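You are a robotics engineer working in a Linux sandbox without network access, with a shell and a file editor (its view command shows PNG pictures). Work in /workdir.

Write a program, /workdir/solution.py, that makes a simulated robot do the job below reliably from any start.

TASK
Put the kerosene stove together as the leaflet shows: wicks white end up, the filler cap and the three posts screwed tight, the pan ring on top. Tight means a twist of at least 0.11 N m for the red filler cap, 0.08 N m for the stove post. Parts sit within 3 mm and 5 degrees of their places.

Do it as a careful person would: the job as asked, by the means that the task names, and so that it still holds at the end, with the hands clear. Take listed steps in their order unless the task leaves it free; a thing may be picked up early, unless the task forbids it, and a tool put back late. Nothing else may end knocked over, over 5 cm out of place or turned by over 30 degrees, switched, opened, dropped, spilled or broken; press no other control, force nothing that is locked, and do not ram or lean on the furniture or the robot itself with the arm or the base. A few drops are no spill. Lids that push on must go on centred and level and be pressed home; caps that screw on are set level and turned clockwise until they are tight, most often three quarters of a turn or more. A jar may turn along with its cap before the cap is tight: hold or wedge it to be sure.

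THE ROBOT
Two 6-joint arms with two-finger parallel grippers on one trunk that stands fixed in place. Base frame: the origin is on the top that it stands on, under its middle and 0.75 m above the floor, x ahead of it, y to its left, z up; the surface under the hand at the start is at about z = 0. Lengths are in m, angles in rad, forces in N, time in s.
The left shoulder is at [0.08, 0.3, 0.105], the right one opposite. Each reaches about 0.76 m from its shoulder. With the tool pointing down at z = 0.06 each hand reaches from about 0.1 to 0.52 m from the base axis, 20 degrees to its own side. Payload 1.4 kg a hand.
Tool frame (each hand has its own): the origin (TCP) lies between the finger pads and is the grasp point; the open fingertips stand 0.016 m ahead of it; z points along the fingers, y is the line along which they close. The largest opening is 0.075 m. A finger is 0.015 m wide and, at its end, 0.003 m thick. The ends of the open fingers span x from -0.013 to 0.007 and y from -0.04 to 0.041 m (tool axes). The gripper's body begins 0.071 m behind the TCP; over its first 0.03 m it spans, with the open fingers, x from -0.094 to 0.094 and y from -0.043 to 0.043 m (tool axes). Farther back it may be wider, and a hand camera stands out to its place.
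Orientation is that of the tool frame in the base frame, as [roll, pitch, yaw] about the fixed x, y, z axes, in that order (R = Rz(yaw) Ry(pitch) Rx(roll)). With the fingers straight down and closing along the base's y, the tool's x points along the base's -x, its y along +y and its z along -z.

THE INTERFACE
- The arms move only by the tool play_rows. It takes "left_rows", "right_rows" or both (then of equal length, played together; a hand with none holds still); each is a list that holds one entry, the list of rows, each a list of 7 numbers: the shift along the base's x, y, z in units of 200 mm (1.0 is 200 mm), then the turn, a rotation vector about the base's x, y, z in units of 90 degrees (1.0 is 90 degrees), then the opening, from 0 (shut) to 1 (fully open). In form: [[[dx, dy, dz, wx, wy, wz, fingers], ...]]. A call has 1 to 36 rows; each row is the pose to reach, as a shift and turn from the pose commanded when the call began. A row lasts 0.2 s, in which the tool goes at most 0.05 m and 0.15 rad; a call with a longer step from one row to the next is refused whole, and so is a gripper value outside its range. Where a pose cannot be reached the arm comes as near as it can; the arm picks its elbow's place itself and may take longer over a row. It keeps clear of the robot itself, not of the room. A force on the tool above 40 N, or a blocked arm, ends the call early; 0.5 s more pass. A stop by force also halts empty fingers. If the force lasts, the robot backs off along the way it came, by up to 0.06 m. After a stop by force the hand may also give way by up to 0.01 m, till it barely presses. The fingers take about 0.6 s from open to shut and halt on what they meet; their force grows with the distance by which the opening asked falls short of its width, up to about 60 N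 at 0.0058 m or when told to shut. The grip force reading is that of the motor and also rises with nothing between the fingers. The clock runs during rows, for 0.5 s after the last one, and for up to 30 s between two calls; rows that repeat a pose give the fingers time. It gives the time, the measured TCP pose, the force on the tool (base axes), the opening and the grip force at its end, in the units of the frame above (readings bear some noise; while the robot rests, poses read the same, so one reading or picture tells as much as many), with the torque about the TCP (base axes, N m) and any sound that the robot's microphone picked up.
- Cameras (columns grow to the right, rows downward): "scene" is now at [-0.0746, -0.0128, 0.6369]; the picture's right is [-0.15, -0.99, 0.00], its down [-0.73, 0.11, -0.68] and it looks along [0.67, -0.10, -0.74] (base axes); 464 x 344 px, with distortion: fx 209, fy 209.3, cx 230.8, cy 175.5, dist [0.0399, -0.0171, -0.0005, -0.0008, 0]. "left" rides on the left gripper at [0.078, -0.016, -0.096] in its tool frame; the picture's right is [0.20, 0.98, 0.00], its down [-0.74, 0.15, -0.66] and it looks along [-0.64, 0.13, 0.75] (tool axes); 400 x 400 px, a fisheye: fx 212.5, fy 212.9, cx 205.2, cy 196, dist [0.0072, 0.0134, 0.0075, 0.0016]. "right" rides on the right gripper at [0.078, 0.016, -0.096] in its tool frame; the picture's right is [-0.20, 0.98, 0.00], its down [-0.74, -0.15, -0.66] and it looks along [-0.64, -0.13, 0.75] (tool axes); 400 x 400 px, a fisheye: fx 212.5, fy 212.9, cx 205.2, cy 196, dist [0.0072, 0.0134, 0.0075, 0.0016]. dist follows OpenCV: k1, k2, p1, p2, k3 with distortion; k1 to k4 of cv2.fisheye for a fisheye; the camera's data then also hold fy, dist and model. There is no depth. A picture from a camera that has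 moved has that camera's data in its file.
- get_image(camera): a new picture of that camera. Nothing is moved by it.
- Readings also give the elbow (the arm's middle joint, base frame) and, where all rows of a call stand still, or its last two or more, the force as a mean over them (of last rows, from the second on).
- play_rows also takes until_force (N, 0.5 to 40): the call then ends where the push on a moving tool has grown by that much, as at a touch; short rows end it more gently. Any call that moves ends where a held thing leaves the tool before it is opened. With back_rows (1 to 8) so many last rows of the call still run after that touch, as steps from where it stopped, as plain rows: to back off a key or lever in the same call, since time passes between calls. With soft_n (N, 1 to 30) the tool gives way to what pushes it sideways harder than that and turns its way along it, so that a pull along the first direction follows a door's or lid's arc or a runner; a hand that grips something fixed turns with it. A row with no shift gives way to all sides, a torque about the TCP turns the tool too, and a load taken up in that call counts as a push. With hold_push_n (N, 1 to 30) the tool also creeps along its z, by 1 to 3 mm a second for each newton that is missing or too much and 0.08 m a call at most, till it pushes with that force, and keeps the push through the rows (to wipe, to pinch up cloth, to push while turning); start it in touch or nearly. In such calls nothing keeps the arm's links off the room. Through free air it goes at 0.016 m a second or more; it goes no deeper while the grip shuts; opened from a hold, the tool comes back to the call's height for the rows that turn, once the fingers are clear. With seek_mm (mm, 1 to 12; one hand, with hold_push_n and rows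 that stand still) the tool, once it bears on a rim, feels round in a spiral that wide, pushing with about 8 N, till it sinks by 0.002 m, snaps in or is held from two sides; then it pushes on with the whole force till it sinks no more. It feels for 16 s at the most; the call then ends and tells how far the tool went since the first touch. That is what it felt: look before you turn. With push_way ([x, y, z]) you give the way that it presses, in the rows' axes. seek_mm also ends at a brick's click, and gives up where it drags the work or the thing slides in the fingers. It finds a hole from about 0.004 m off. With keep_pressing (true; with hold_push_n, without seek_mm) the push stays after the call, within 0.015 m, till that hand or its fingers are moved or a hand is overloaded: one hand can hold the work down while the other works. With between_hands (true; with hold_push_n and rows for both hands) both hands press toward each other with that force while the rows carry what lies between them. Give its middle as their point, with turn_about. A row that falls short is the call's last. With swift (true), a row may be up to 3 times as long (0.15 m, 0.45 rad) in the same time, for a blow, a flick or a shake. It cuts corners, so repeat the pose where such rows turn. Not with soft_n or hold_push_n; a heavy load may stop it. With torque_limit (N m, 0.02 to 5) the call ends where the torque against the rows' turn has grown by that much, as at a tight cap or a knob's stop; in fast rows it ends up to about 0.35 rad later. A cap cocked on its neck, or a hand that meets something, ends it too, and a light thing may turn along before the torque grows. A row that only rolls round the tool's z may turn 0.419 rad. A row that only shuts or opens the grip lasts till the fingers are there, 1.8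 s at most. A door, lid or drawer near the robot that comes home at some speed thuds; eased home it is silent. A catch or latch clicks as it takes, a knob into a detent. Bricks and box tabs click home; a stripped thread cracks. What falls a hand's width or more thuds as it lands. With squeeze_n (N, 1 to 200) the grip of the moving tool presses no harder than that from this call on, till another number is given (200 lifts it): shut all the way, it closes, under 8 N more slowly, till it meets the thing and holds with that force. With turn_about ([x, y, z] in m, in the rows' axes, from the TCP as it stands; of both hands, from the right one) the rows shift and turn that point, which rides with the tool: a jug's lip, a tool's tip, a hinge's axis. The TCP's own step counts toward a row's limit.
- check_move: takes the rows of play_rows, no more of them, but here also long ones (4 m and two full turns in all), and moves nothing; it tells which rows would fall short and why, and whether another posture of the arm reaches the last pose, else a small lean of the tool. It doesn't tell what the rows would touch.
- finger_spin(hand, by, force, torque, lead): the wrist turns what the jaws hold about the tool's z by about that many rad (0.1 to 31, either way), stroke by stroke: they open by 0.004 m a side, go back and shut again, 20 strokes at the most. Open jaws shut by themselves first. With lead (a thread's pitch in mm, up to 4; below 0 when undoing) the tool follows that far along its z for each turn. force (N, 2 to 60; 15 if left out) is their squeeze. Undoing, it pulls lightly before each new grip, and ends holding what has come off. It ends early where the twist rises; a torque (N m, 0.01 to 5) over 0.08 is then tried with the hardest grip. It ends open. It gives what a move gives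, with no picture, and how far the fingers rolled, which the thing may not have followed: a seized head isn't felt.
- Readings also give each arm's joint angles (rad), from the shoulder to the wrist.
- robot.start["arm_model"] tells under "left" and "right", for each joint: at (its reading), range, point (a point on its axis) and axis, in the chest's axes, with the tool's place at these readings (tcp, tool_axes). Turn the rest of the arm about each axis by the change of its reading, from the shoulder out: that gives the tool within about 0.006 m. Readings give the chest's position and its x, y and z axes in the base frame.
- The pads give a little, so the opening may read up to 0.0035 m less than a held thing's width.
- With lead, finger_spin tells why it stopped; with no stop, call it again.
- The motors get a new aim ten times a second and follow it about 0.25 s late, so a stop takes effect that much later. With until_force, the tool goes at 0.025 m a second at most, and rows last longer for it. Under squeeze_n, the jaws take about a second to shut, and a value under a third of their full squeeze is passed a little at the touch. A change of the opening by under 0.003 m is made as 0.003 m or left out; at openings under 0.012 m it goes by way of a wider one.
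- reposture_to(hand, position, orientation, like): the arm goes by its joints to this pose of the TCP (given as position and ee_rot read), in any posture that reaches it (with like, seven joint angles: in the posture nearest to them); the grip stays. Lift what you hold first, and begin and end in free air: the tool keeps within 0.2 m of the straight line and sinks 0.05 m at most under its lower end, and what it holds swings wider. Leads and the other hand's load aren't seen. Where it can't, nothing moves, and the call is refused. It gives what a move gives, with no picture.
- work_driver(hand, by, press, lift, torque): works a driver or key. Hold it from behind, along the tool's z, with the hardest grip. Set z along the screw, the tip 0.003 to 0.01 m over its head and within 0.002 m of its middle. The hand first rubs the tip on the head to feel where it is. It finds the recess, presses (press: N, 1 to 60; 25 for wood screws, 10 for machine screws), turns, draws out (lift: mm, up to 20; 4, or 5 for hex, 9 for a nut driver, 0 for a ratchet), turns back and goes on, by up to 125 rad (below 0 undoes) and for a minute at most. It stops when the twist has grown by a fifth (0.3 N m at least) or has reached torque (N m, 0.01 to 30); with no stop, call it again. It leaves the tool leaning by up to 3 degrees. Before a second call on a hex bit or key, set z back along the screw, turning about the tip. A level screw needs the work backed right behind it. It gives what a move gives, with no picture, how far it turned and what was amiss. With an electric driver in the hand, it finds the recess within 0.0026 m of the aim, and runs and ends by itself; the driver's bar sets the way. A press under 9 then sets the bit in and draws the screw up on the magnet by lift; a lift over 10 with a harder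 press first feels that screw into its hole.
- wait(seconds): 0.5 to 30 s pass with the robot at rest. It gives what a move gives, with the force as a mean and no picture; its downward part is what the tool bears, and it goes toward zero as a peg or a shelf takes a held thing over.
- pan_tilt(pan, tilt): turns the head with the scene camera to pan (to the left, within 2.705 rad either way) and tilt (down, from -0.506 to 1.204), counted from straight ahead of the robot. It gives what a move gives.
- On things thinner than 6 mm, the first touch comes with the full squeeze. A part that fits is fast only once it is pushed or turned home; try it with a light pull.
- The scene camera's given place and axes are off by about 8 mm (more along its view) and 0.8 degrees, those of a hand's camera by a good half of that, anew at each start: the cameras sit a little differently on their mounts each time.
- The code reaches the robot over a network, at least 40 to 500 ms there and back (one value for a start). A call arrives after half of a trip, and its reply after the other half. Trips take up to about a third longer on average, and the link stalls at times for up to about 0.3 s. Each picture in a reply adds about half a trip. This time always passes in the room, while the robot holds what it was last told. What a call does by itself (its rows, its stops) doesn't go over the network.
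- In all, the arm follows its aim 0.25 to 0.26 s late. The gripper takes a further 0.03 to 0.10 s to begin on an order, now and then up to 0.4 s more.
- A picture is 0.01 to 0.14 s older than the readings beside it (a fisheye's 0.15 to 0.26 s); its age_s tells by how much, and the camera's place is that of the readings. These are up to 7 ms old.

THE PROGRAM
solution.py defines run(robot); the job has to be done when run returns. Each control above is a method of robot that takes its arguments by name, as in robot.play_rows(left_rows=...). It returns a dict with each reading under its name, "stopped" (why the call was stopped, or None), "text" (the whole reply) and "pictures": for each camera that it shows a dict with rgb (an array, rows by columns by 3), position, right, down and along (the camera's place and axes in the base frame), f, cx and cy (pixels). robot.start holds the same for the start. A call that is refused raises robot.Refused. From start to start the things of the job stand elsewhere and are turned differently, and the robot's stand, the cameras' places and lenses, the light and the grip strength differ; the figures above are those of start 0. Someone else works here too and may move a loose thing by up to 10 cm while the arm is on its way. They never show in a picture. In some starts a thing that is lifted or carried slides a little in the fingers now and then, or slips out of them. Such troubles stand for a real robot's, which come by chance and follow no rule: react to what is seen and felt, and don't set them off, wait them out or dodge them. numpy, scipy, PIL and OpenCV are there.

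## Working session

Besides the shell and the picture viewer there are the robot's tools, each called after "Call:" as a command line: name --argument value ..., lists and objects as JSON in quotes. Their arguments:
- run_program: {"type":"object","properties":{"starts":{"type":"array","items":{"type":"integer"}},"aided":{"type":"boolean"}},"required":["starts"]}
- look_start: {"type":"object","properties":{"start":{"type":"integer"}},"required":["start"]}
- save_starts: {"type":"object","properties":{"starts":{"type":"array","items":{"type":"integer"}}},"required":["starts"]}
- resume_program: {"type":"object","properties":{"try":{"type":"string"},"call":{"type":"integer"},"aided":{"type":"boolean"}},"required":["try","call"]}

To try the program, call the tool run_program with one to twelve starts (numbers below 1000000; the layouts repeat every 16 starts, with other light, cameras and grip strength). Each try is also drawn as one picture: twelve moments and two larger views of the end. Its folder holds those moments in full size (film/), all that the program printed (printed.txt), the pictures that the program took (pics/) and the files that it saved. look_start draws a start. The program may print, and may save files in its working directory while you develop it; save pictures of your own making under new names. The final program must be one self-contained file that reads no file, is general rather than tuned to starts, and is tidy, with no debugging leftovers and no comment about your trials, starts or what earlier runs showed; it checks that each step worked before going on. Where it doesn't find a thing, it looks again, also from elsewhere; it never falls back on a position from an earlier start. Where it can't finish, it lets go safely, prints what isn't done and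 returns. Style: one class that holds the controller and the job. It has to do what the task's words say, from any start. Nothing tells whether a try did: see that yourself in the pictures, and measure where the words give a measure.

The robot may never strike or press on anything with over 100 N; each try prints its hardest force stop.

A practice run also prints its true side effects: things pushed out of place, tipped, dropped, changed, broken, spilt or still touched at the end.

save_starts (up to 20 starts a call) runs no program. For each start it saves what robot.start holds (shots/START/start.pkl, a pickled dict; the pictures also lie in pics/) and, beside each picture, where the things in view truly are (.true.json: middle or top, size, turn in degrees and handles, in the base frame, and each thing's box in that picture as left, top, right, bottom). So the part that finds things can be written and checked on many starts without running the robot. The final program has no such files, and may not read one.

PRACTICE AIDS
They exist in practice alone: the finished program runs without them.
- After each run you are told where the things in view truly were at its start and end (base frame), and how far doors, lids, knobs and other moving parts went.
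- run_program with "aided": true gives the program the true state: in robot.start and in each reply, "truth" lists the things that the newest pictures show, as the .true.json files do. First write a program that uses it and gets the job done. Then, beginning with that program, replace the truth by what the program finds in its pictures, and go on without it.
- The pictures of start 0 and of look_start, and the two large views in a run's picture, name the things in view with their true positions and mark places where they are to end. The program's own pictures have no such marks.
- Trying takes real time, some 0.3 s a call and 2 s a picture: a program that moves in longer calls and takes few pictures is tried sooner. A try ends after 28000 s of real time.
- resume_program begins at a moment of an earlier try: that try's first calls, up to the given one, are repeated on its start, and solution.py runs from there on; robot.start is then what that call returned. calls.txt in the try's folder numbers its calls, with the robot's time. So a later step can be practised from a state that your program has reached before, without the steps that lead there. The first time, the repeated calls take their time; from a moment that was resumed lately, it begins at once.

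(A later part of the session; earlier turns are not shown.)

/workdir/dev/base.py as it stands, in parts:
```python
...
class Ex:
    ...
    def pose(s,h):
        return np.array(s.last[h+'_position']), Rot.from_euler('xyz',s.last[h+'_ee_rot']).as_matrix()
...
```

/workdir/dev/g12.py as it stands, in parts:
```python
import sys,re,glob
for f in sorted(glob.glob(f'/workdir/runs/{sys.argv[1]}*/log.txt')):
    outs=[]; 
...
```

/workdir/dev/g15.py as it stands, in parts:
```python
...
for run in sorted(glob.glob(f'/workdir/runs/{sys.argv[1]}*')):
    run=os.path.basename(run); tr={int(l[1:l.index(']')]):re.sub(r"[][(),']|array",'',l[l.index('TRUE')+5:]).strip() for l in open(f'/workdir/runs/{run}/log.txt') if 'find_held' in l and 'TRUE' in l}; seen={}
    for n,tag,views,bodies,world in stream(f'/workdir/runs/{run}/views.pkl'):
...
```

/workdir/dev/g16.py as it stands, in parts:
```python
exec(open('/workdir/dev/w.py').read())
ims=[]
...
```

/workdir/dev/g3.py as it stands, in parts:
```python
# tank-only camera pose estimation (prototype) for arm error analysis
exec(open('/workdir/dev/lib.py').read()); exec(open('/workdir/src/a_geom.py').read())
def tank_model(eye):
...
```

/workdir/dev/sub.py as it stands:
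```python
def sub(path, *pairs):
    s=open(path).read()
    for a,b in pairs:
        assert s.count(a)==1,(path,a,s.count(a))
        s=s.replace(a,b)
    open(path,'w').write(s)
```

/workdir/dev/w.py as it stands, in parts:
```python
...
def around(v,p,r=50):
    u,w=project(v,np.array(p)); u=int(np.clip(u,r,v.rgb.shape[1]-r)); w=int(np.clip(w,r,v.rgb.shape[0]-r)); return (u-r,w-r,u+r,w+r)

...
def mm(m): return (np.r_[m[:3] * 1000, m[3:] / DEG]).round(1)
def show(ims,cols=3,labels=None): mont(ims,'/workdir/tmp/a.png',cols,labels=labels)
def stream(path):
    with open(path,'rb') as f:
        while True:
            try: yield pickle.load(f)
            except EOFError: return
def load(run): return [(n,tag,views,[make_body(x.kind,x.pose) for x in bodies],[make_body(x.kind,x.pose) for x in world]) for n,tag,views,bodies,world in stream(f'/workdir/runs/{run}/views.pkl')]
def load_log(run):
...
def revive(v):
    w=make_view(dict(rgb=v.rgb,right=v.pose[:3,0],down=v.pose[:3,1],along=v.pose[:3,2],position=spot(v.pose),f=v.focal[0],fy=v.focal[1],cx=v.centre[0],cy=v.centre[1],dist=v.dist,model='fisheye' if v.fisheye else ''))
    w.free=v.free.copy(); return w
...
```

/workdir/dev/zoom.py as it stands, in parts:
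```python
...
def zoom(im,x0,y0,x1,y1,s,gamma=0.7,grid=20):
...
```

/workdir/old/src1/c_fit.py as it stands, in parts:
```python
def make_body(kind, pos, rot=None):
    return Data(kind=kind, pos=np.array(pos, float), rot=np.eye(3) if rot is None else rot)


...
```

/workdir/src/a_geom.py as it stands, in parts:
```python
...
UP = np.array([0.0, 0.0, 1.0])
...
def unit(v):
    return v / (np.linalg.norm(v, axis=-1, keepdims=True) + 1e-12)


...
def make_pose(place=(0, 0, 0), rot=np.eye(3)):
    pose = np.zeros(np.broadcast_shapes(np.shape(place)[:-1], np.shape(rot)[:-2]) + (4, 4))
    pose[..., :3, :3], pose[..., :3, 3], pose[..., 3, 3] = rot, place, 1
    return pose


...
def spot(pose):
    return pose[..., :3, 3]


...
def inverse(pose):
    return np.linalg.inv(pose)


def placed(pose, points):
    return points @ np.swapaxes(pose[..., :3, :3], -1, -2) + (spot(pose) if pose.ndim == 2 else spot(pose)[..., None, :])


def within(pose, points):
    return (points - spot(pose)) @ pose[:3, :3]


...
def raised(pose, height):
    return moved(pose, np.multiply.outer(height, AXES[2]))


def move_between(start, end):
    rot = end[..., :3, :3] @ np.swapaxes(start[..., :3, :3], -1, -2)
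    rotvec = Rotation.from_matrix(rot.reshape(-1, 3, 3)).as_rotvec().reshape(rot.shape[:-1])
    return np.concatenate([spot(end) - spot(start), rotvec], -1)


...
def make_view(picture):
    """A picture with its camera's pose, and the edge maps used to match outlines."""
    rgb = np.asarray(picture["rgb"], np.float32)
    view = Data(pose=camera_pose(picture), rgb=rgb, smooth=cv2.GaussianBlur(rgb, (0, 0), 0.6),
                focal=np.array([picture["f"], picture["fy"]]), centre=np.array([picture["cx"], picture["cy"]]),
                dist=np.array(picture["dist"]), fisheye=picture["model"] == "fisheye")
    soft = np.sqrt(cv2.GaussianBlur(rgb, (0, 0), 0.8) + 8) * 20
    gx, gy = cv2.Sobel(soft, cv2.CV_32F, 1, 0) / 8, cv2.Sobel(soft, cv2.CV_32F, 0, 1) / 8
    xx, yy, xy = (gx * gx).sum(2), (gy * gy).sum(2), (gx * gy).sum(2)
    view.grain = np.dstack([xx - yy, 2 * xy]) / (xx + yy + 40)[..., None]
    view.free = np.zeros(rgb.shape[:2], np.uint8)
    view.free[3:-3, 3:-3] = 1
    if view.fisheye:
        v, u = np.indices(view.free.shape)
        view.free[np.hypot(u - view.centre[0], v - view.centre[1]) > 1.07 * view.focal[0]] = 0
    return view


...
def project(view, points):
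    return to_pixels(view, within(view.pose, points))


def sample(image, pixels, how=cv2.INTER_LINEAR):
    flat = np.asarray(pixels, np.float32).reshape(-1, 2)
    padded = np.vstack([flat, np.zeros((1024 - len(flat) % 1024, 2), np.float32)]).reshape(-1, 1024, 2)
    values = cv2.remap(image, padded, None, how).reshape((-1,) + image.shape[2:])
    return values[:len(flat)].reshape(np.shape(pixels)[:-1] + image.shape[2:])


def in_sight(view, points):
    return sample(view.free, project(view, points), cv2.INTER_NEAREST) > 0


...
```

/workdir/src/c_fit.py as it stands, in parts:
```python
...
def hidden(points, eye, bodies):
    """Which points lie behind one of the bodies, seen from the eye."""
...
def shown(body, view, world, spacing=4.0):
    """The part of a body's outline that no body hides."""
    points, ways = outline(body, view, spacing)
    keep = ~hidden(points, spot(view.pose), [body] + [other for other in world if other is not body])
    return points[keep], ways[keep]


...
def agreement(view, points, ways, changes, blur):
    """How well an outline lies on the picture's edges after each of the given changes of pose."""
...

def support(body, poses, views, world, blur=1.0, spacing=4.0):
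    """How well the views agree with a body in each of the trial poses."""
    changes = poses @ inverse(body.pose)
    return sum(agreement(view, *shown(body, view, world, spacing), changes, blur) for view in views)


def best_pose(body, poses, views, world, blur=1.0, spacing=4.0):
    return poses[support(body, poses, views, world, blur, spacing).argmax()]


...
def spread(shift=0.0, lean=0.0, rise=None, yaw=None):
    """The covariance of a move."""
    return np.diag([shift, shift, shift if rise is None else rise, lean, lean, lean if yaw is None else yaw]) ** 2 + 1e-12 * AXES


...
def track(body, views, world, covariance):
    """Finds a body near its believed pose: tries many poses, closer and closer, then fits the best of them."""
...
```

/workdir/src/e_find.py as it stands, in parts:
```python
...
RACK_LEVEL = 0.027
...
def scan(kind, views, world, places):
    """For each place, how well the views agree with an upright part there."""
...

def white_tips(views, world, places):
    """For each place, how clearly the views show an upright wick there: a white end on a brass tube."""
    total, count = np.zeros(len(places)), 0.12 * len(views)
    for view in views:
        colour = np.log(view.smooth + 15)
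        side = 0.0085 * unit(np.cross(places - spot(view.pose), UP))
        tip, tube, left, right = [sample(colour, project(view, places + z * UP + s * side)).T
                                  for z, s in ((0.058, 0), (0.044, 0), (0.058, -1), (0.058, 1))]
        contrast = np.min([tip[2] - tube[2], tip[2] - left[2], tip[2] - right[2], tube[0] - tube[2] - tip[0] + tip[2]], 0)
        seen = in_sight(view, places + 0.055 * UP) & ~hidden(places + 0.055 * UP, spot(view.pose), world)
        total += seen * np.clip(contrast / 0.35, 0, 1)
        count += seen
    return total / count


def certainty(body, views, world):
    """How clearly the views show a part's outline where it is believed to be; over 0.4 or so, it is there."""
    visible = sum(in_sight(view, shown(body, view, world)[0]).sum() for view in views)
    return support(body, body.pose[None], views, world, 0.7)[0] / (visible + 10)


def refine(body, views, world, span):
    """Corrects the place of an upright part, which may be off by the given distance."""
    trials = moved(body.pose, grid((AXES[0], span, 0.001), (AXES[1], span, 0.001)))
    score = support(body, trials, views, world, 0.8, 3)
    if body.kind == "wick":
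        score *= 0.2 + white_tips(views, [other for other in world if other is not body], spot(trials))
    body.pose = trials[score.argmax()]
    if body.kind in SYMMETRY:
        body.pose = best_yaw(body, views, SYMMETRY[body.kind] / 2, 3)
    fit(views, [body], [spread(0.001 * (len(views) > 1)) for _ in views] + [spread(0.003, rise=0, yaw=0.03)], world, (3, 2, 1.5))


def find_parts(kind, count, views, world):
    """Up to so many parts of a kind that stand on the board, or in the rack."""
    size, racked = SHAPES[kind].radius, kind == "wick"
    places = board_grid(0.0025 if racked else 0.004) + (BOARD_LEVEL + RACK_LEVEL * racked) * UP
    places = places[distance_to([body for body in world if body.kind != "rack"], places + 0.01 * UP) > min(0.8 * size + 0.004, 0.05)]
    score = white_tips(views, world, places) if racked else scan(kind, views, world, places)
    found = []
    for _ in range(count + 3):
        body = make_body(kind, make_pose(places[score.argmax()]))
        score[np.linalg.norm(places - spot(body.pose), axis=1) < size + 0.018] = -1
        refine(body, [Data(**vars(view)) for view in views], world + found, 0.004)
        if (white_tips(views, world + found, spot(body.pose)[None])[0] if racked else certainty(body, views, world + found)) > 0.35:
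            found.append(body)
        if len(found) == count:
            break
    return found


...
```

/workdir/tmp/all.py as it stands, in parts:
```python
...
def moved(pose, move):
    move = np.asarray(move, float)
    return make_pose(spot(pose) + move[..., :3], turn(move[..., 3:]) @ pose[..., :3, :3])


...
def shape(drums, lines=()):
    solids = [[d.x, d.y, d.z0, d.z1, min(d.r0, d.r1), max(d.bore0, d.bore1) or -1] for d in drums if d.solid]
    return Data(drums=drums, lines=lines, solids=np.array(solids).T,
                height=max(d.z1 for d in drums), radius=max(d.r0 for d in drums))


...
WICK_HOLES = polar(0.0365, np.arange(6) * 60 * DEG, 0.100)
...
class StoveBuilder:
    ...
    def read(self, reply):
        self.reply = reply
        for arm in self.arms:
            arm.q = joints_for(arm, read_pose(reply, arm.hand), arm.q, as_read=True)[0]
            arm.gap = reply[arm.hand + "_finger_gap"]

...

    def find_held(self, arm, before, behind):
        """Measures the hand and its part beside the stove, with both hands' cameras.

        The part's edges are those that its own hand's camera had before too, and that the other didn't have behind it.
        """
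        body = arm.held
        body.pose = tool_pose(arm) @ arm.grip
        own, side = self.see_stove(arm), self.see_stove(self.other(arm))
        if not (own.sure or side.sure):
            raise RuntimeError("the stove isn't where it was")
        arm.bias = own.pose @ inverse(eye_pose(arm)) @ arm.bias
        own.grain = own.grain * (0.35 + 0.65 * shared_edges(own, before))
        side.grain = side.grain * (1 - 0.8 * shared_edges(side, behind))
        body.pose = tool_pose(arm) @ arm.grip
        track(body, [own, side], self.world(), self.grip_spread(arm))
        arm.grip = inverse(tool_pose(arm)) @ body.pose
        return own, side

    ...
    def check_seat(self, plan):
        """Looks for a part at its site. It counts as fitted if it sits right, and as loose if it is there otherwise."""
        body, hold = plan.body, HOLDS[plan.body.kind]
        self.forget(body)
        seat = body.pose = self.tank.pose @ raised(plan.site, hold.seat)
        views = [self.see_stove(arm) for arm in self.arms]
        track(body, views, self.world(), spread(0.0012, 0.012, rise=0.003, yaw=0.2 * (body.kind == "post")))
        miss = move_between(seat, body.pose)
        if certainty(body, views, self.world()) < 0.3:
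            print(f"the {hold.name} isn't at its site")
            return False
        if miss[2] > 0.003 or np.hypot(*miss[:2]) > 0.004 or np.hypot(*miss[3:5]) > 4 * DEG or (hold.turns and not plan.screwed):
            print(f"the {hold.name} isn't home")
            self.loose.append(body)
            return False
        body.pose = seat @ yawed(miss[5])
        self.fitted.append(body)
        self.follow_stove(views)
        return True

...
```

View /workdir/tmp/a.png

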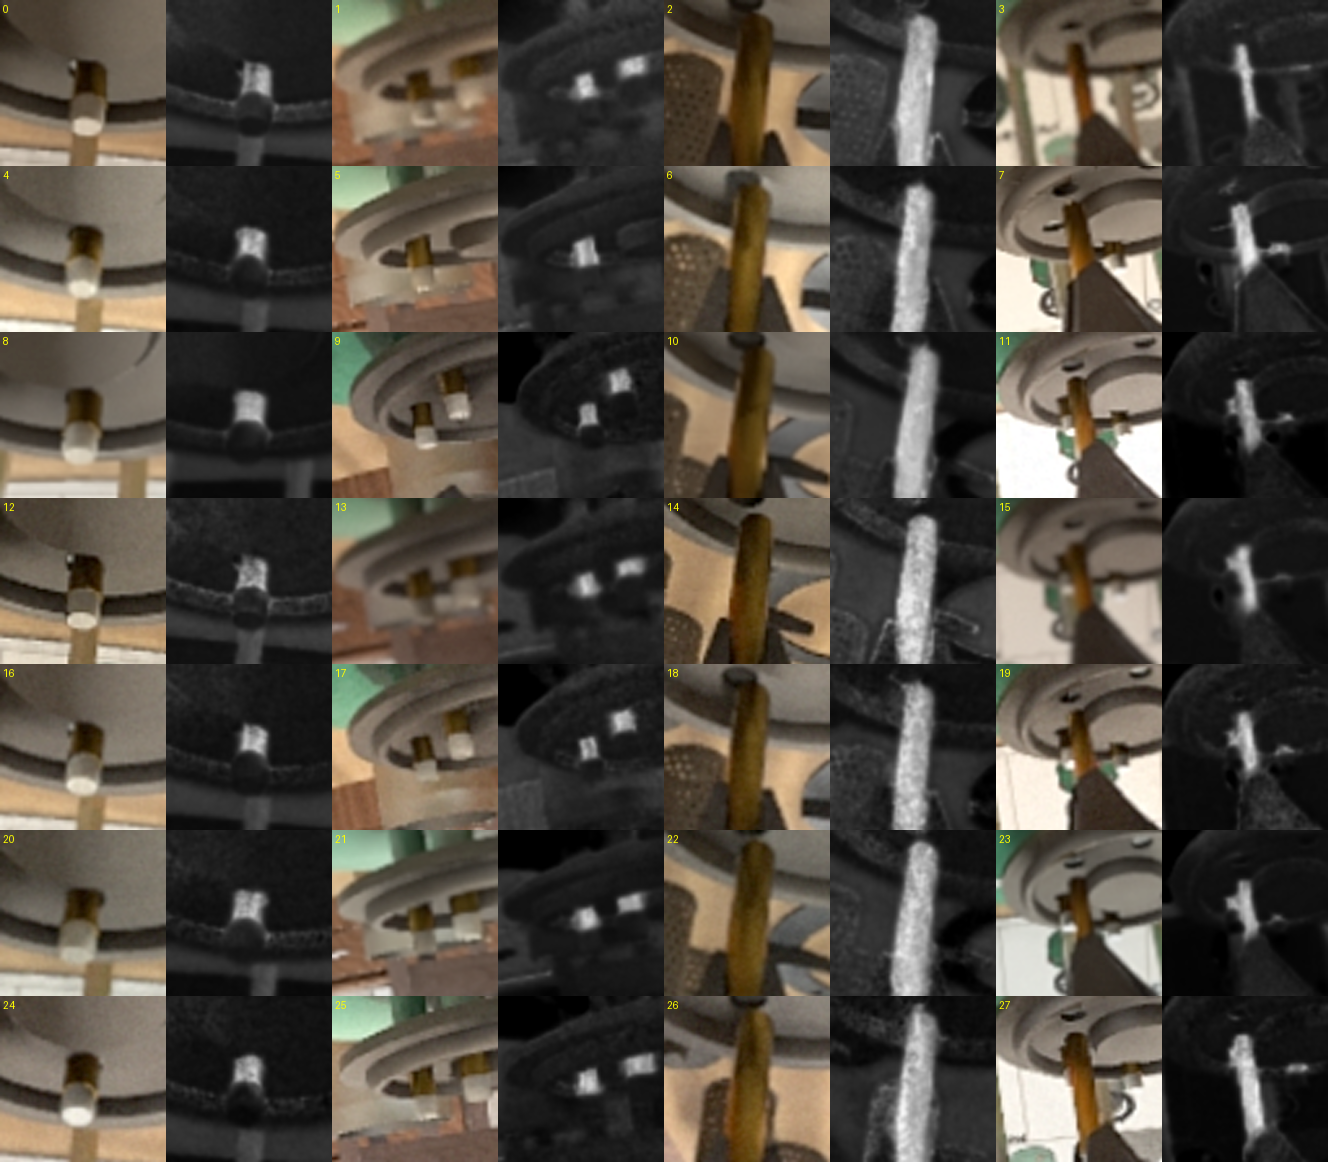

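```bash
cd /workdir && cat > tmp/e1.py <<'EOF'
exec(open('dev/sub.py').read())
sub('src/a_geom.py',
('''    """A picture with its camera's pose, and the edge maps used to match outlines."""''','''    """A picture with its camera's pose, and maps of its edges (grain), its brass and what the robot leaves free."""'''),
('''    view.free = np.zeros(rgb.shape[:2], np.uint8)
''','''    yellow, blue = view.smooth[..., :2].min(2), view.smooth[..., 2]
    view.brass = np.clip(((yellow - blue) / (yellow + blue + 10) - 0.2) / 0.3, 0, 1)
    view.free = np.zeros(rgb.shape[:2], np.uint8)
'''))
sub('src/c_fit.py',
('''def support(body, poses, views, world, blur=1.0, spacing=4.0):
    """How well the views agree with a body in each of the trial poses."""
    changes = poses @ inverse(body.pose)
    return sum(agreement(view, *shown(body, view, world, spacing), changes, blur) for view in views)
''','''def wick_probes(body, view, world):
    """Unhidden points on and around a wick, and which of them lie on its brass tube."""
    toward = unit(within(body.pose, spot(view.pose)) * [1, 1, 0])
    z, aside = [values.ravel() for values in np.meshgrid(np.arange(-0.002, 0.059, 0.004), [-0.007, -0.0025, 0.0025, 0.007])]
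    inside = np.abs(aside) < body.shape.radius
    points = placed(body.pose, np.outer(z, UP) + np.outer(aside, np.cross(UP, toward)) + np.outer(0.004 * inside, toward))
    keep = ~hidden(points, spot(view.pose), [other for other in world if other is not body])
    return points[keep], (inside & (z > 0) & (z < 0.052))[keep]


def support(body, poses, views, world, blur=1.0, spacing=4.0):
    """How well the views agree with a body in each of the trial poses: by its outline, and a wick by its colour too."""
    changes = poses @ inverse(body.pose)
    total = sum(agreement(view, *shown(body, view, world, spacing), changes, blur) for view in views)
    for view in views if body.kind == "wick" else ():
        points, brass = wick_probes(body, view, world)
        total += sample((view.brass - 0.5) * view.free, project(view, placed(changes, points))) @ np.where(brass, 2.0, -1.0)
    return total
'''))
sub('src/e_find.py',
('''def white_tips(views, world, places):
    """For each place, how clearly the views show an upright wick there: a white end on a brass tube."""
    total, count = np.zeros(len(places)), 0.12 * len(views)
    for view in views:
        colour = np.log(view.smooth + 15)
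        side = 0.0085 * unit(np.cross(places - spot(view.pose), UP))
        tip, tube, left, right = [sample(colour, project(view, places + z * UP + s * side)).T
                                  for z, s in ((0.058, 0), (0.044, 0), (0.058, -1), (0.058, 1))]
        contrast = np.min([tip[2] - tube[2], tip[2] - left[2], tip[2] - right[2], tube[0] - tube[2] - tip[0] + tip[2]], 0)
        seen = in_sight(view, places + 0.055 * UP) & ~hidden(places + 0.055 * UP, spot(view.pose), world)
        total += seen * np.clip(contrast / 0.35, 0, 1)
        count += seen
    return total / count
''','''def scan_wicks(views, world, places):
    """For each place, how clearly the views show an upright wick there: a brass tube with an end that isn't brass."""
    total, count = np.zeros(len(places)), 0.12 * len(views)
    for view in views:
        low, high, tip = [sample(view.brass, project(view, places + z * UP)) for z in (0.032, 0.044, 0.058)]
        seen = in_sight(view, places + 0.04 * UP) & ~hidden(places + 0.04 * UP, spot(view.pose), world)
        total += seen * np.minimum(low, high) * (1 - tip)
        count += seen
    return total / count
'''),
('''    """How clearly the views show a part's outline where it is believed to be; over 0.4 or so, it is there."""
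''','''    """How clearly the views show a part where it is believed to be; over 0.4 or so, it is there."""
    if body.kind == "wick":
        on, off = [], []
        for view in views:
            points, brass = wick_probes(body, view, world)
            seen, free = sample(view.brass, project(view, points)), in_sight(view, points)
            on, off = np.r_[on, seen[free & brass]], np.r_[off, seen[free & ~brass]]
        return on.sum() / (len(on) + 1) - off.sum() / (len(off) + 1)
'''),
('''    score = support(body, trials, views, world, 0.8, 3)
    if body.kind == "wick":
        score *= 0.2 + white_tips(views, [other for other in world if other is not body], spot(trials))
    body.pose = trials[score.argmax()]
''','''    body.pose = best_pose(body, trials, views, world, 0.8, 3)
'''),
('''    score = white_tips(views, world, places) if racked else scan(kind, views, world, places)
''','''    score = scan_wicks(views, world, places) if racked else scan(kind, views, world, places)
'''),
('''        refine(body, [Data(**vars(view)) for view in views], world + found, 0.004)
        if (white_tips(views, world + found, spot(body.pose)[None])[0] if racked else certainty(body, views, world + found)) > 0.35:
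''','''        others = world + found + [make_body("rack", raised(body.pose, -RACK_LEVEL))] * racked
        refine(body, [Data(**vars(view)) for view in views], others, 0.004)
        if certainty(body, views, others) > 0.35:
'''))
EOF
python3 tmp/e1.py && cat > dev/g17.py <<'EOF'
# wick certainty and tracking on saved 'seat' views: present, and at the holes still empty
exec(open('/workdir/dev/w.py').read()); import re
for run in sorted(glob.glob(f'/workdir/runs/{sys.argv[1]}*')):
    run=os.path.basename(run); out=[]; emp=[]
    for n,tag,views,bodies,world in stream(f'/workdir/runs/{run}/views.pkl'):
        if tag!='seat' or bodies[0].kind!='wick': continue
        views=[revive(v) for v in views]; world=[make_body(x.kind,x.pose) for x in world]; tank=world[0]
        i=np.linalg.norm(WICK_HOLES[:,:2]-within(tank.pose,spot(bodies[0].pose))[:2],axis=1).argmin()
        world=[x for x in world if not(x.kind=='wick' and np.linalg.norm(within(tank.pose,spot(x.pose))[:2]-WICK_HOLES[i,:2])<.012)]
        order=[5,0,4,1,3,2]
        for h in order[order.index(i):][:2]:
            seat=tank.pose@make_pose(WICK_HOLES[h]*[1,1,0]+.06*UP); b=make_body('wick',seat); V=[Data(**vars(v)) for v in views]
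            W=world+([make_body('wick',tank.pose@make_pose(WICK_HOLES[i]*[1,1,0]+.06*UP))] if h!=i else [])
            track(b,V,W,spread(0.0012,0.012,rise=0.003,yaw=0)); m=mm(move_between(seat,b.pose)); c=certainty(b,V,W)
            (out if h==i else emp).append(f'{c:.2f}({np.hypot(*m[:2]):.1f},{m[2]:.1f},{np.hypot(*m[3:5]):.1f})' if h==i else f'{c:.2f}({m[2]:.0f})')
    print(run[4:],' '.join(out),'| EMPTY',' '.join(emp))
EOF
time python3 dev/g17.py 013 2>&1 | cut -c1-330 | tail -20
```

```text
start16 0.41(0.9,-0.7,0.2) 0.59(0.4,0.1,0.2) 0.00(0.5,-0.3,0.2) | EMPTY 0.00(-13) 0.00(-17) 0.00(-8)
start17 0.48(2.6,-0.5,0.8) 0.47(1.1,-0.0,0.4) 0.52(1.4,0.1,0.4) 0.55(0.8,0.1,0.2) 0.48(1.9,-0.5,0.5) 0.53(1.8,-0.3,0.6) | EMPTY 0.00(-18) 0.00(9) 0.00(-16) 0.00(2) -0.04(6)
start18 0.51(0.4,-0.5,0.1) 0.63(1.1,0.6,0.5) 0.48(0.7,-0.1,0.3) 0.22(0.6,-0.3,0.2) | EMPTY 0.00(-13) 0.00(-4) 0.00(-13) 0.04(33)
start19 0.00(7.5,-5.6,2.8) 0.79(0.7,0.2,0.3) 0.75(1.4,-0.2,0.2) 0.74(0.4,0.1,0.2) 0.81(1.6,-0.4,0.5) 0.60(1.0,-1.0,0.4) | EMPTY 0.00(-14) 0.00(-7) 0.00(-16) 0.00(-16) -0.02(8)
start20 0.74(0.3,-0.1,0.1) 0.71(1.2,-0.2,0.2) 0.57(0.7,-0.5,0.2) 0.27(0.8,-0.6,0.3) | EMPTY 0.00(-19) 0.00(3) 0.00(-19) 0.01(33)
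start21 0.76(1.2,-0.4,0.4) 0.78(0.5,-0.1,0.1) 0.62(0.9,-0.5,0.4) 0.58(0.9,-0.3,0.3) 0.68(0.0,-0.3,0.0) 0.73(1.5,-0.8,0.5) | EMPTY 0.00(-16) 0.00(-2) 0.00(-16) 0.00(-15) 0.00(-16)
start22 0.40(1.0,-0.4,0.2) 0.58(1.8,0.8,0.6) 0.45(0.6,-0.1,0.3) 0.26(0.8,-0.3,0.2) 0.44(0.7,-0.1,0.2) 0.51(0.9,0.1,0.2) 0.24(0.6,0.0,0.2) | EMPTY 0.00(-14) -0.02(8) 0.00(-15) 0.05(29) 0.00(-12) 0.40(2) 0.23(9)
start24 0.77(1.1,-0.2,0.3) 0.71(1.5,-0.0,0.4) 0.58(1.4,-0.3,0.4) 0.62(1.0,-0.4,0.4) 0.62(1.5,0.3,0.4) 0.69(0.5,-0.7,0.2) 0.23(0.3,-0.4,0.1) | EMPTY 0.00(-20) 0.00(-19) 0.00(-8) 0.00(-17) -0.02(9)
start27 0.67(0.6,-0.1,0.2) 0.85(1.0,-0.4,0.3) 0.72(1.4,0.0,0.5) 0.68(0.4,-0.1,0.1) 0.74(0.6,-0.8,0.1) 0.66(0.9,-0.8,0.1) | EMPTY 0.00(-14) -0.00(-0) 0.00(-20) -0.00(-14) -0.01(-15)
start28 0.45(0.4,-0.6,0.1) 0.59(0.5,-0.3,0.1) 0.58(0.9,-0.1,0.3) 0.50(0.5,-0.1,0.1) 0.56(0.4,-0.0,0.1) 0.41(1.5,-0.7,0.4) | EMPTY 0.00(-18) 0.00(-10) 0.01(22) 0.00(-2) -0.03(14)
start29 0.69(1.1,-0.2,0.3) 0.62(1.3,0.3,0.4) 0.50(0.6,-0.8,0.1) 0.18(0.8,-0.6,0.2) | EMPTY 0.00(-14) 0.00(6) 0.00(-19) 0.01(30)
start31 0.46(0.3,-0.4,0.1) 0.65(1.7,0.4,0.4) 0.74(1.6,-0.2,0.3) 0.69(0.5,-0.4,0.1) 0.72(0.4,-0.3,0.1) 0.51(1.1,-0.8,0.4) | EMPTY 0.00(-14) 0.00(-7) 0.00(-10) 0.00(3) 0.03(29)
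real	0m21.895s
user	0m19.996s
sys	0m0.768s
```

```bash
cd /workdir && cat > dev/g18.py <<'EOF'
exec(open('/workdir/dev/w.py').read()); ims=[]; lab=[]
for s,k in [a.split(':') for a in sys.argv[1:]]:
    rec=[r for r in stream(f'/workdir/runs/013_start{s}/views.pkl') if r[1]=='seat' and r[3][0].kind=='wick'][int(k)]
    n,tag,views,bodies,world=rec; views=[revive(v) for v in views]; world=[make_body(x.kind,x.pose) for x in world]; tank=world[0]
    i=np.linalg.norm(WICK_HOLES[:,:2]-within(tank.pose,spot(bodies[0].pose))[:2],axis=1).argmin()
    world=[x for x in world if not(x.kind=='wick' and np.linalg.norm(within(tank.pose,spot(x.pose))[:2]-WICK_HOLES[i,:2])<.012)]
    b=make_body('wick',tank.pose@make_pose(WICK_HOLES[i]*[1,1,0]+.06*UP))
    for v in views:
        x0,y0,x1,y1=around(v,spot(b.pose)+.05*UP,30); sc=5.5
        z=zoom((v.rgb*(0.5+0.5*v.free[...,None])).astype(np.uint8),x0,y0,x1,y1,sc,.7,0); P,br=wick_probes(b,v,world)
        for (u,w),t in zip(project(v,P),br): cv2.circle(z,(int((u-x0+.5)*sc),int((w-y0+.5)*sc)),2,(255,0,255) if t else (0,255,255),-1)
        ims.append(z); lab.append(f'{s}:{k}')
show(ims,4,lab)
EOF
python3 dev/g18.py 16:2 18:3 29:3 24:6 22:0 28:5 | tail
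```

```text
(no output)
```

View /workdir/tmp/a.png

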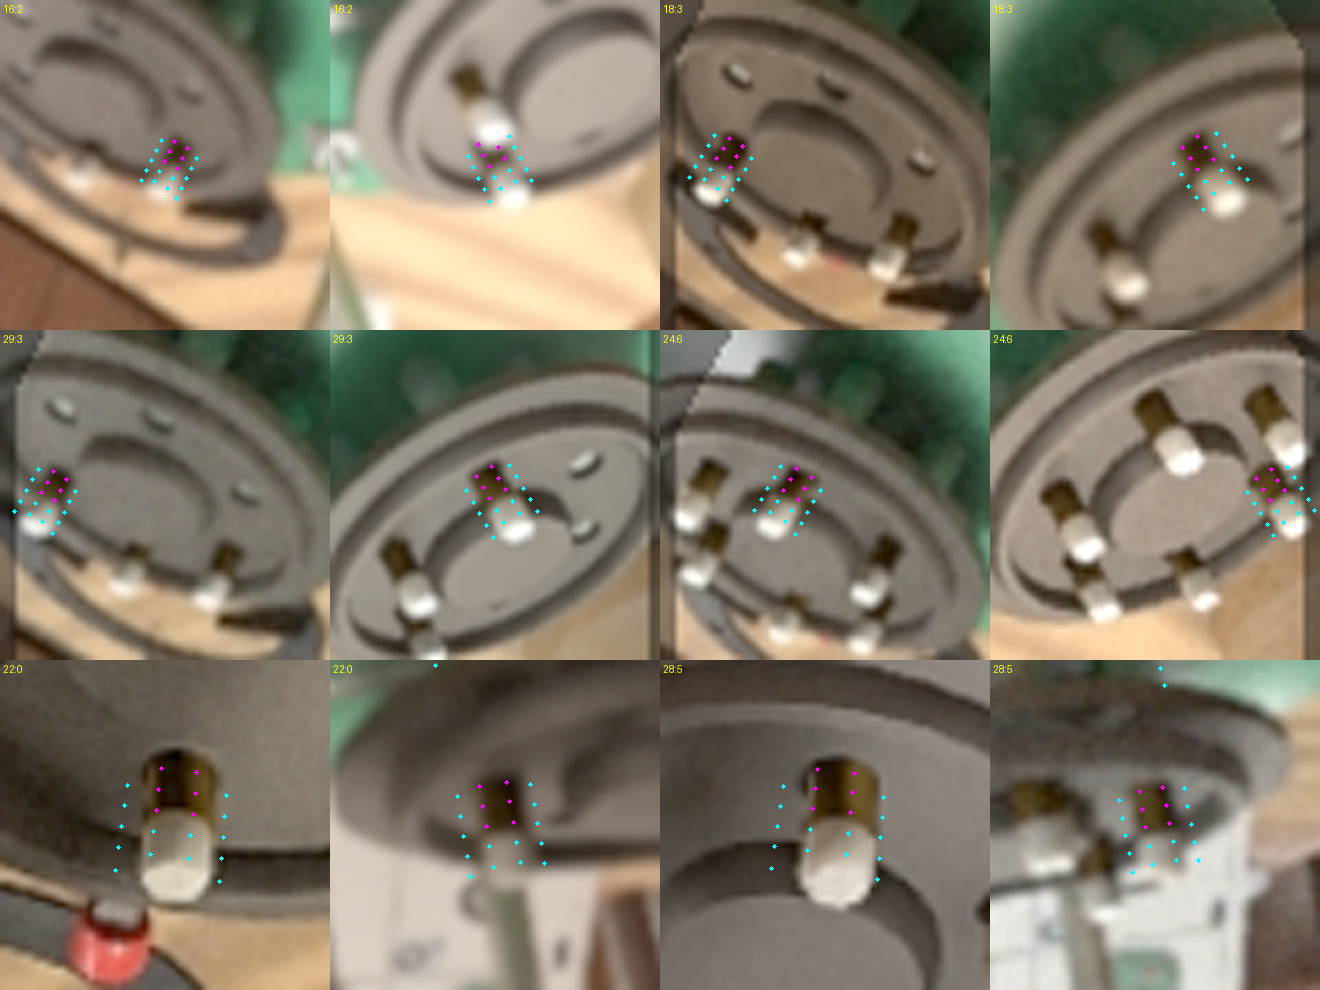

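```bash
cd /workdir && cat > tmp/e2.py <<'EOF'
exec(open('dev/sub.py').read())
sub('src/e_find.py',
('''        on, off = [], []
        for view in views:
            points, brass = wick_probes(body, view, world)
            seen, free = sample(view.brass, project(view, points)), in_sight(view, points)
            on, off = np.r_[on, seen[free & brass]], np.r_[off, seen[free & ~brass]]
        return on.sum() / (len(on) + 1) - off.sum() / (len(off) + 1)
''','''        seen, counts = np.zeros(2), np.ones(2)
        for view in views:
            points, brass = wick_probes(body, view, world)
            weights = np.array([brass, ~brass]) * in_sight(view, points) * 0.15 ** 2 / ((points - spot(view.pose)) ** 2).sum(1)
            seen, counts = seen + weights @ sample(view.brass, project(view, points)), counts + weights.sum(1)
        return (seen / counts) @ [1.5, -1.5]
'''))
EOF
python3 tmp/e2.py; python3 dev/g17.py 013 2>&1 | sed -E 's/\([^)]*\)//g' | cut -c1-330 | tail -20
cat > dev/g19.py <<'EOF'
# re-tracks held wicks from scattered priors; prints misses against the truth
exec(open('/workdir/dev/w.py').read()); import re
rng=np.random.default_rng(1); E=[]
for run in sorted(glob.glob(f'/workdir/runs/{sys.argv[1]}*')):
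    run=os.path.basename(run); tr={int(l[1:l.index(']')]):re.sub(r"[][(),']|array",' ',l[l.index('TRUE')+5:]).split() for l in open(f'/workdir/runs/{run}/log.txt') if 'find_held' in l and 'TRUE' in l}; out=[]
    for n,tag,views,bodies,world in stream(f'/workdir/runs/{run}/views.pkl'):
        if tag!='held' or bodies[0].kind!='wick' or n not in tr or rng.random()<.4: continue
        views=[revive(v) for v in views]; world=[make_body(x.kind,x.pose) for x in world]; T=np.array(tr[n][:3],float)
        def err(p):
            r=inverse(world[0].pose)@p; t=np.arccos(r[2,2]); return np.r_[placed(r,UP*.03)[:2]*1000,1000*(r[2,3]-np.sin(t)*.0047)]-T
        b=make_body('wick',moved(bodies[0].pose,rng.normal(size=6)*[.002,.002,.002,.02,.02,0]))
        track(b,views,world,spread(.002,.025,yaw=.01)); e=err(b.pose); e0=err(bodies[0].pose); E.append(np.r_[e,e0])
        if np.hypot(*e[:2])>2 or abs(e[2])>2.5 or np.hypot(*e0[:2])>2 or abs(e0[2])>2.5: out.append(f'{n} z{T[2]:.0f} new{e.round(1)} old{e0.round(1)} c{certainty(b,views,world):.2f}')
    print(run[4:],' | '.join(out))
E=np.array(E); print(len(E),np.median(E,0),np.median(np.abs(E-np.median(E,0)),0))
EOF
time python3 dev/g19.py 013 2>&1 | cut -c1-900 | tail -20
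```

```text
start16 0.67 0.95 0.00 | EMPTY 0.00 0.00 0.00
start17 0.76 0.69 0.85 0.97 0.75 0.75 | EMPTY 0.00 0.00 0.00 0.00 -0.06
start18 0.87 0.95 0.80 0.22 | EMPTY 0.00 0.00 0.00 0.06
start19 0.00 1.15 1.08 1.07 1.16 0.84 | EMPTY 0.00 0.00 0.00 0.00 -0.03
start20 1.09 1.08 0.95 0.35 | EMPTY 0.00 0.00 0.00 0.01
start21 1.11 1.16 0.96 0.93 1.02 1.04 | EMPTY 0.00 0.00 0.00 0.00 0.00
start22 0.66 0.91 0.87 0.24 0.74 0.86 0.26 | EMPTY 0.00 -0.04 0.00 0.08 0.00 0.58 0.27
start24 1.09 1.06 1.00 0.96 0.98 1.02 0.24 | EMPTY 0.00 0.00 0.00 0.00 -0.05
start27 0.95 1.25 1.08 0.99 1.06 0.94 | EMPTY 0.00 -0.00 0.00 -0.00 -0.00
start28 0.76 0.98 0.98 0.87 0.96 0.70 | EMPTY 0.00 0.00 0.02 0.00 -0.08
start29 1.02 0.98 0.93 0.21 | EMPTY 0.00 0.00 0.00 0.02
start31 0.63 0.97 1.09 1.01 1.05 0.71 | EMPTY 0.00 0.00 0.00 0.00 0.07
start16 143 z67 new[-0.6 -4.6 -2. ] old[-0.3  0.4  1.7] c0.37 | 325 z106 new[ 0.9 -2.6  2.9] old[ 0.7 -2.5  2.6] c1.01 | 340 z100 new[-0.3 -0.2  2.8] old[-0.6 -0.2  2.6] c0.83 | 397 z100 new[-0.4 -0.1 -3.5] old[-0.4 -0.1  1.6] c0.92 | 514 z106 new[-0.1  0.4  2.6] old[0.  0.3 2.2] c1.03 | 709 z100 new[-1.9  0.7  1.6] old[ 0.2  0.2 -0.2] c0.92 | 969 z100 new[-2.6  0.2  1. ] old[ 0.4 -0.4 -0.1] c0.92 | 1008 z100 new[ 0.8 -1.5  3.7] old[ 0.5 -1.4  3.2] c0.91
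start17 128 z72 new[2.8 1.8 0.4] old[ 0.9 -0.3  1.2] c0.33 | 181 z110 new[2.3 0.2 1.3] old[ 1.3 -0.2  1.4] c1.11 | 244 z108 new[ 0.3 -0.4 -3.1] old[ 0.  -0.6 -1.1] c1.11
start18 294 z103 new[0.2 1.1 3.7] old[0.2 1.1 3.7] c1.06 | 309 z100 new[0.6 0.8 6.3] old[0.7 0.3 3.4] c1.09 | 312 z100 new[0.6 0.3 5.9] old[ 0.7 -0.1  5.4] c1.02 | 325 z100 new[-0.1  0.8  6.3] old[0.3 0.7 6.2] c1.00 | 351 z100 new[-0.2 -0.   6.6] old[-0.   0.2  6.6] c1.02 | 366 z100 new[0.  0.7 6.4] old[0.  1.  6.3] c1.10 | 369 z100 new[0.  0.5 0.7] old[-0.   0.3  6.2] c1.07 | 382 z100 new[0.7 0.4 6.9] old[ 0.7 -0.3  6.4] c1.10 | 408 z100 new[0.8 0.5 6.4] old[0.9 0.1 6.5] c1.17 | 423 z100 new[ 0.5 -0.2 -0.4] old[ 0.3 -3.9  3.7] c1.03 | 528 z102 new[-0.2  0.3  2.5] old[0.1 0.4 2.3] c0.84 | 541 z104 new[0.2 0.5 2.5] old[0.1 0.6 2.4] c0.94 | 655 z104 new[-0.7 -2.9 -2.9] old[ 0.5 -0.   0.5] c0.92 | 1036 z111 new[-0.5 -0.2  2.2] old[-0.5 -0.2  2.5] c1.12 | 1303 z110 new[-0.1 -1.   2.7] old[-0.2 -0.4  1.7] c1.10
start19 120 z119 new[1.1 0.6 0.1] old[ 5.4 -6.1 -5.6] c1.06 | 131 z118 new[-1.2  2.4  0.9] old[ 5.4 -6.  -6.2] c1.13 | 138 z100 new[ 0.4  1.  -0.3] old[ 6.2 -5.9 -6.2] c1.02 | 154 z107 new[0.1 0.5 2.6] old[0.1 0.1 1.9] c1.26 | 197 z76 new[ 2.7  2.1 -2. ] old[-0.7  1.4 -0.3] c1.01
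start20 167 z68 new[-0.3  2.1  3.1] old[0.9 0.6 2.1] c0.00 | 250 z100 new[1.4 1.5 1.1] old[0.4 0.9 0.2] c0.89 | 292 z102 new[ 0.1 -2.   3.5] old[ 0.3 -1.7  3.5] c0.73 | 336 z108 new[ 0.5 -2.   1.8] old[ 0.4 -2.4  1.4] c0.90 | 380 z99 new[ 0.2 -1.4  2.4] old[-0.2 -4.1  2.1] c1.08 | 393 z101 new[ 0.8 -1.5  2.6] old[ 0.5 -4.5  1. ] c1.07 | 421 z100 new[ 0.4 -0.8  1.3] old[ 0.5 -4.4  1.4] c0.98 | 523 z101 new[ 0.1 -0.   2.8] old[ 0.1 -0.3  2. ] c0.79
start21 112 z73 new[0.6 0.3 5.2] old[0.6 0.  0.6] c1.09 | 142 z71 new[-0.1 -5.7 -0.5] old[0.2 0.1 1.4] c0.37 | 204 z77 new[ 0.3  0.2 -4.5] old[ 0.2  0.4 -2.2] c1.08 | 261 z73 new[0.7 1.1 4.5] old[2.7 1.9 3.5] c0.76
start22 173 z72 new[2.7 1.6 1. ] old[-0.5  1.2  1.2] c0.48 | 298 z102 new[-0.2 -2.4 -1.1] old[-0.3 -1.2  2.5] c0.84 | 316 z105 new[ 0.5 -1.6  2.5] old[ 0.3 -1.4  2.5] c0.85 | 355 z110 new[-0.8  0.6  3.1] old[-0.7 -0.   1.9] c0.91 | 385 z104 new[ 0.2 -0.3 -6.5] old[-0.6  1.1 -4.5] c0.88 | 426 z99 new[ 0.6 -5.5  1.9] old[-1.3  1.8 -5.3] c0.72 | 582 z111 new[-1.2 -0.2  4.5] old[-1.   0.1  0.6] c1.05 | 657 z110 new[ 0.  -2.1  3.4] old[ 0.2 -1.8  3.3] c0.95 | 683 z109 new[-0.8 -2.9  1.3] old[-0.5 -2.6  2.1] c0.89 | 723 z101 new[-2.4 -3.6  6.5] old[ 0.5 -0.6 -1.1] c0.60 | 748 z107 new[-3.7 -8.5 -1.6] old[ 5.6 -0.7 -2.5] c0.63 | 761 z60 new[-2.3  4.7 38.8] old[ 0.6  2.8 41.1] c0.58 | 778 z116 new[ 4.2 -0.5 -8.6] old[ 6.9 -5.  -7.7] c0.52 | 786 z60 new[-1.2  4.1 39.5] old[-0.5  1.2 40.2] c0.33 | 789 z60 new[-2.1  3.2 40.2] old[-1.2  0.7 41.4] c0.25 | 797 z60 new[-8.5  4.6 25.5] old[-2.8  3.5 23.
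start24 124 z72 new[-1.  -1.6  3.5] old[-0.2 -0.5  0.6] c0.28 | 172 z69 new[ 2.3 -0.9  1.4] old[-0.1  0.3  0.6] c0.59 | 219 z74 new[ 0.1 -0.  -0.5] old[-0.   0.  -2.7] c0.94 | 240 z108 new[ 0.3 -0.1 -0.6] old[ 2.7  1.4 -1.2] c1.11 | 244 z108 new[-0.6 -0.3  0.1] old[ 1.6  1.2 -0.4] c1.12 | 253 z100 new[-0.6  0.2  0.2] old[ 1.9  1.6 -0.9] c1.11 | 256 z108 new[-0.1 -0.4  0.1] old[ 1.7  1.2 -0.5] c1.16 | 260 z100 new[-0.1 -0.5  0.6] old[ 2.5  1.4 -0.4] c1.13 | 267 z100 new[-0.4 -0.7  0.4] old[ 2.7  1.2 -0.3] c1.10 | 270 z109 new[ 0.4 -0.6 -0.5] old[ 2.2  0.6 -0.8] c1.06
start27 182 z77 new[-0.4 -0.1  2.8] old[-0.4 -0.   0.2] c1.23
start28 
start29 145 z70 new[0.4 2.  1.4] old[0.5 1.5 1.6] c0.44 | 445 z60 new[ 0.7  3.9 61.2] old[ 1.8 -1.  59. ] c1.26 | 457 z60 new[-0.1  2.3 61.2] old[ 0.8  0.5 60.2] c1.27 | 526 z113 new[ 0.1 -0.2  2.6] old[0.6 0.7 1. ] c1.22 | 653 z114 new[1.6 1.2 0.9] old[ 1.9 -0.  -0.3] c0.99 | 668 z100 new[ 0.9 -1.  -8. ] old[ 0.6 -0.4 -0.5] c0.65 | 734 z60 new[-3.7  8.4 40.5] old[-3.4  4.3 39.1] c1.15 | 1161 z100 new[ 0.2  0.3 -6.8] old[-0.1 -6.9 -1.6] c0.63 | 1173 z111 new[-0.2  0.7  0.2] old[ 0.5 -6.6 -2.8] c1.14 | 1186 z111 new[ 0.1 -0.5 -3.3] old[ 0.  -1.1 -0.6] c1.17 | 1227 z100 new[0.1 1.  4.8] old[ 0.4 -3.3  2.3] c1.06 | 1243 z108 new[-0.1  0.6 -0.1] old[ 0.8 -2.5 -1.1] c1.08
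start31 92 z72 new[1.6 4.3 1.9] old[-0.2  0.4 -0.4] c0.49
331 [0.1735 0.1208 1.1483 0.2369 0.0883 0.9985] [0.5027 0.4443 0.6937 0.4397 0.4365 0.6479]
real	2m7.447s
user	1m55.226s
sys	0m13.781s
```

```bash
cd /workdir && cat > dev/g19.py <<'EOF'
# re-tracks held wicks from scattered priors, with and without the colour term
exec(open('/workdir/dev/w.py').read()); import re
rng=np.random.default_rng(1); E=[]; probes=wick_probes
for run in sorted(glob.glob(f'/workdir/runs/{sys.argv[1]}*')):
    run=os.path.basename(run); L=open(f'/workdir/runs/{run}/log.txt').readlines(); tr={int(l[1:l.index(']')]):re.sub(r"[][(),']|array",' ',l[l.index('TRUE')+5:]).split() for l in L if 'find_held' in l and 'TRUE' in l}; out=[]
    bad=min([int(l[1:l.index(']')]) for l in L if "isn't at its" in l]+[9999])
    for n,tag,views,bodies,world in stream(f'/workdir/runs/{run}/views.pkl'):
        if tag!='held' or bodies[0].kind!='wick' or n not in tr or n>bad or rng.random()<.3: continue
        views=[revive(v) for v in views]; world=[make_body(x.kind,x.pose) for x in world]; T=np.array(tr[n][:3],float)
        def err(p):
            r=inverse(world[0].pose)@p; t=np.arccos(r[2,2]); return np.r_[placed(r,UP*.03)[:2]*1000,1000*(r[2,3]-np.sin(t)*.0047)]-T
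        p=moved(bodies[0].pose,rng.normal(size=6)*[.0015,.0015,.0015,.015,.015,0]); e=[]
        for f in (probes,lambda *a:(np.zeros((0,3)),np.zeros(0,bool))):
            wick_probes=f; b=make_body('wick',p); track(b,[Data(**vars(v)) for v in views],world,spread(.0018,.02,yaw=.01)); e.append(err(b.pose))
        E.append(np.r_[T[2],e[0],e[1]])
        if np.hypot(*e[0][:2])>2.2 or abs(e[0][2]-1)>3: out.append(f'{n} z{T[2]:.0f} {e[0].round(1)} {e[1].round(1)}')
    print(run[4:],' | '.join(out))
E=np.array(E)
for m in (E[:,0]>90,E[:,0]<=90):
    for e in (E[m,1:4],E[m,4:]): h=np.hypot(e[:,0],e[:,1]); print(m.sum(),'lateral',np.percentile(h,[50,90,97,100]).round(1),'z',np.percentile(e[:,2],[0,3,50,97,100]).round(1))
EOF
time python3 dev/g19.py 013 2>&1 | cut -c1-400 | tail -20
```

```text
start16 112 z103 [ 1.  -0.7 -2.1] [ 1.  -0.8 -2.2] | 143 z67 [-0.3 -3.3 -1.1] [-0.2 -3.4 -1.1]
start17 156 z77 [ 0.7  0.9 -2. ] [ 0.6  0.9 -1.3] | 288 z75 [-3.  -2.2  0.8] [-10.    9.1  10.8]
start18 
start19 128 z100 [ 0.5  0.3 -5.7] [ 6.2 -6.9 -5.8] | 163 z108 [-0.4 -0.1 -2.1] [-0.4 -0.1 -2.2]
start20 
start21 195 z109 [ 0.3 -0.5 -2.4] [ 0.3 -0.5 -2.4]
start22 
start24 213 z108 [ 0.7  0.  -2.3] [ 0.7  0.1 -2.4]
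start27 109 z75 [-0.8  0.7 -3.4] [-0.6 -1.9 -3.5]
start28 
start29 
start31 92 z72 [3.3 2.1 0.6] [3.4 2.1 0.6] | 162 z76 [ 0.2 -0.3 -3.4] [ 2.9  0.2 -3.6] | 184 z76 [ 0.4 -0.7 -3. ] [ 0.4 -0.7 -3. ]
102 lateral [0.7 1.3 1.5 1.9] z [-5.7 -2.1  1.   2.1  2.3]
102 lateral [0.7 3.1 7.9 9.6] z [-6.9 -5.8  0.8  2.1  2.4]
37 lateral [1.  1.9 3.7 3.9] z [-3.4 -3.3 -0.   3.7  3.7]
37 lateral [ 1.   3.4  6.3 13.5] z [-3.6 -3.5 -0.1  2.9 10.8]
real	1m16.971s
user	1m12.376s
sys	0m5.275s
```

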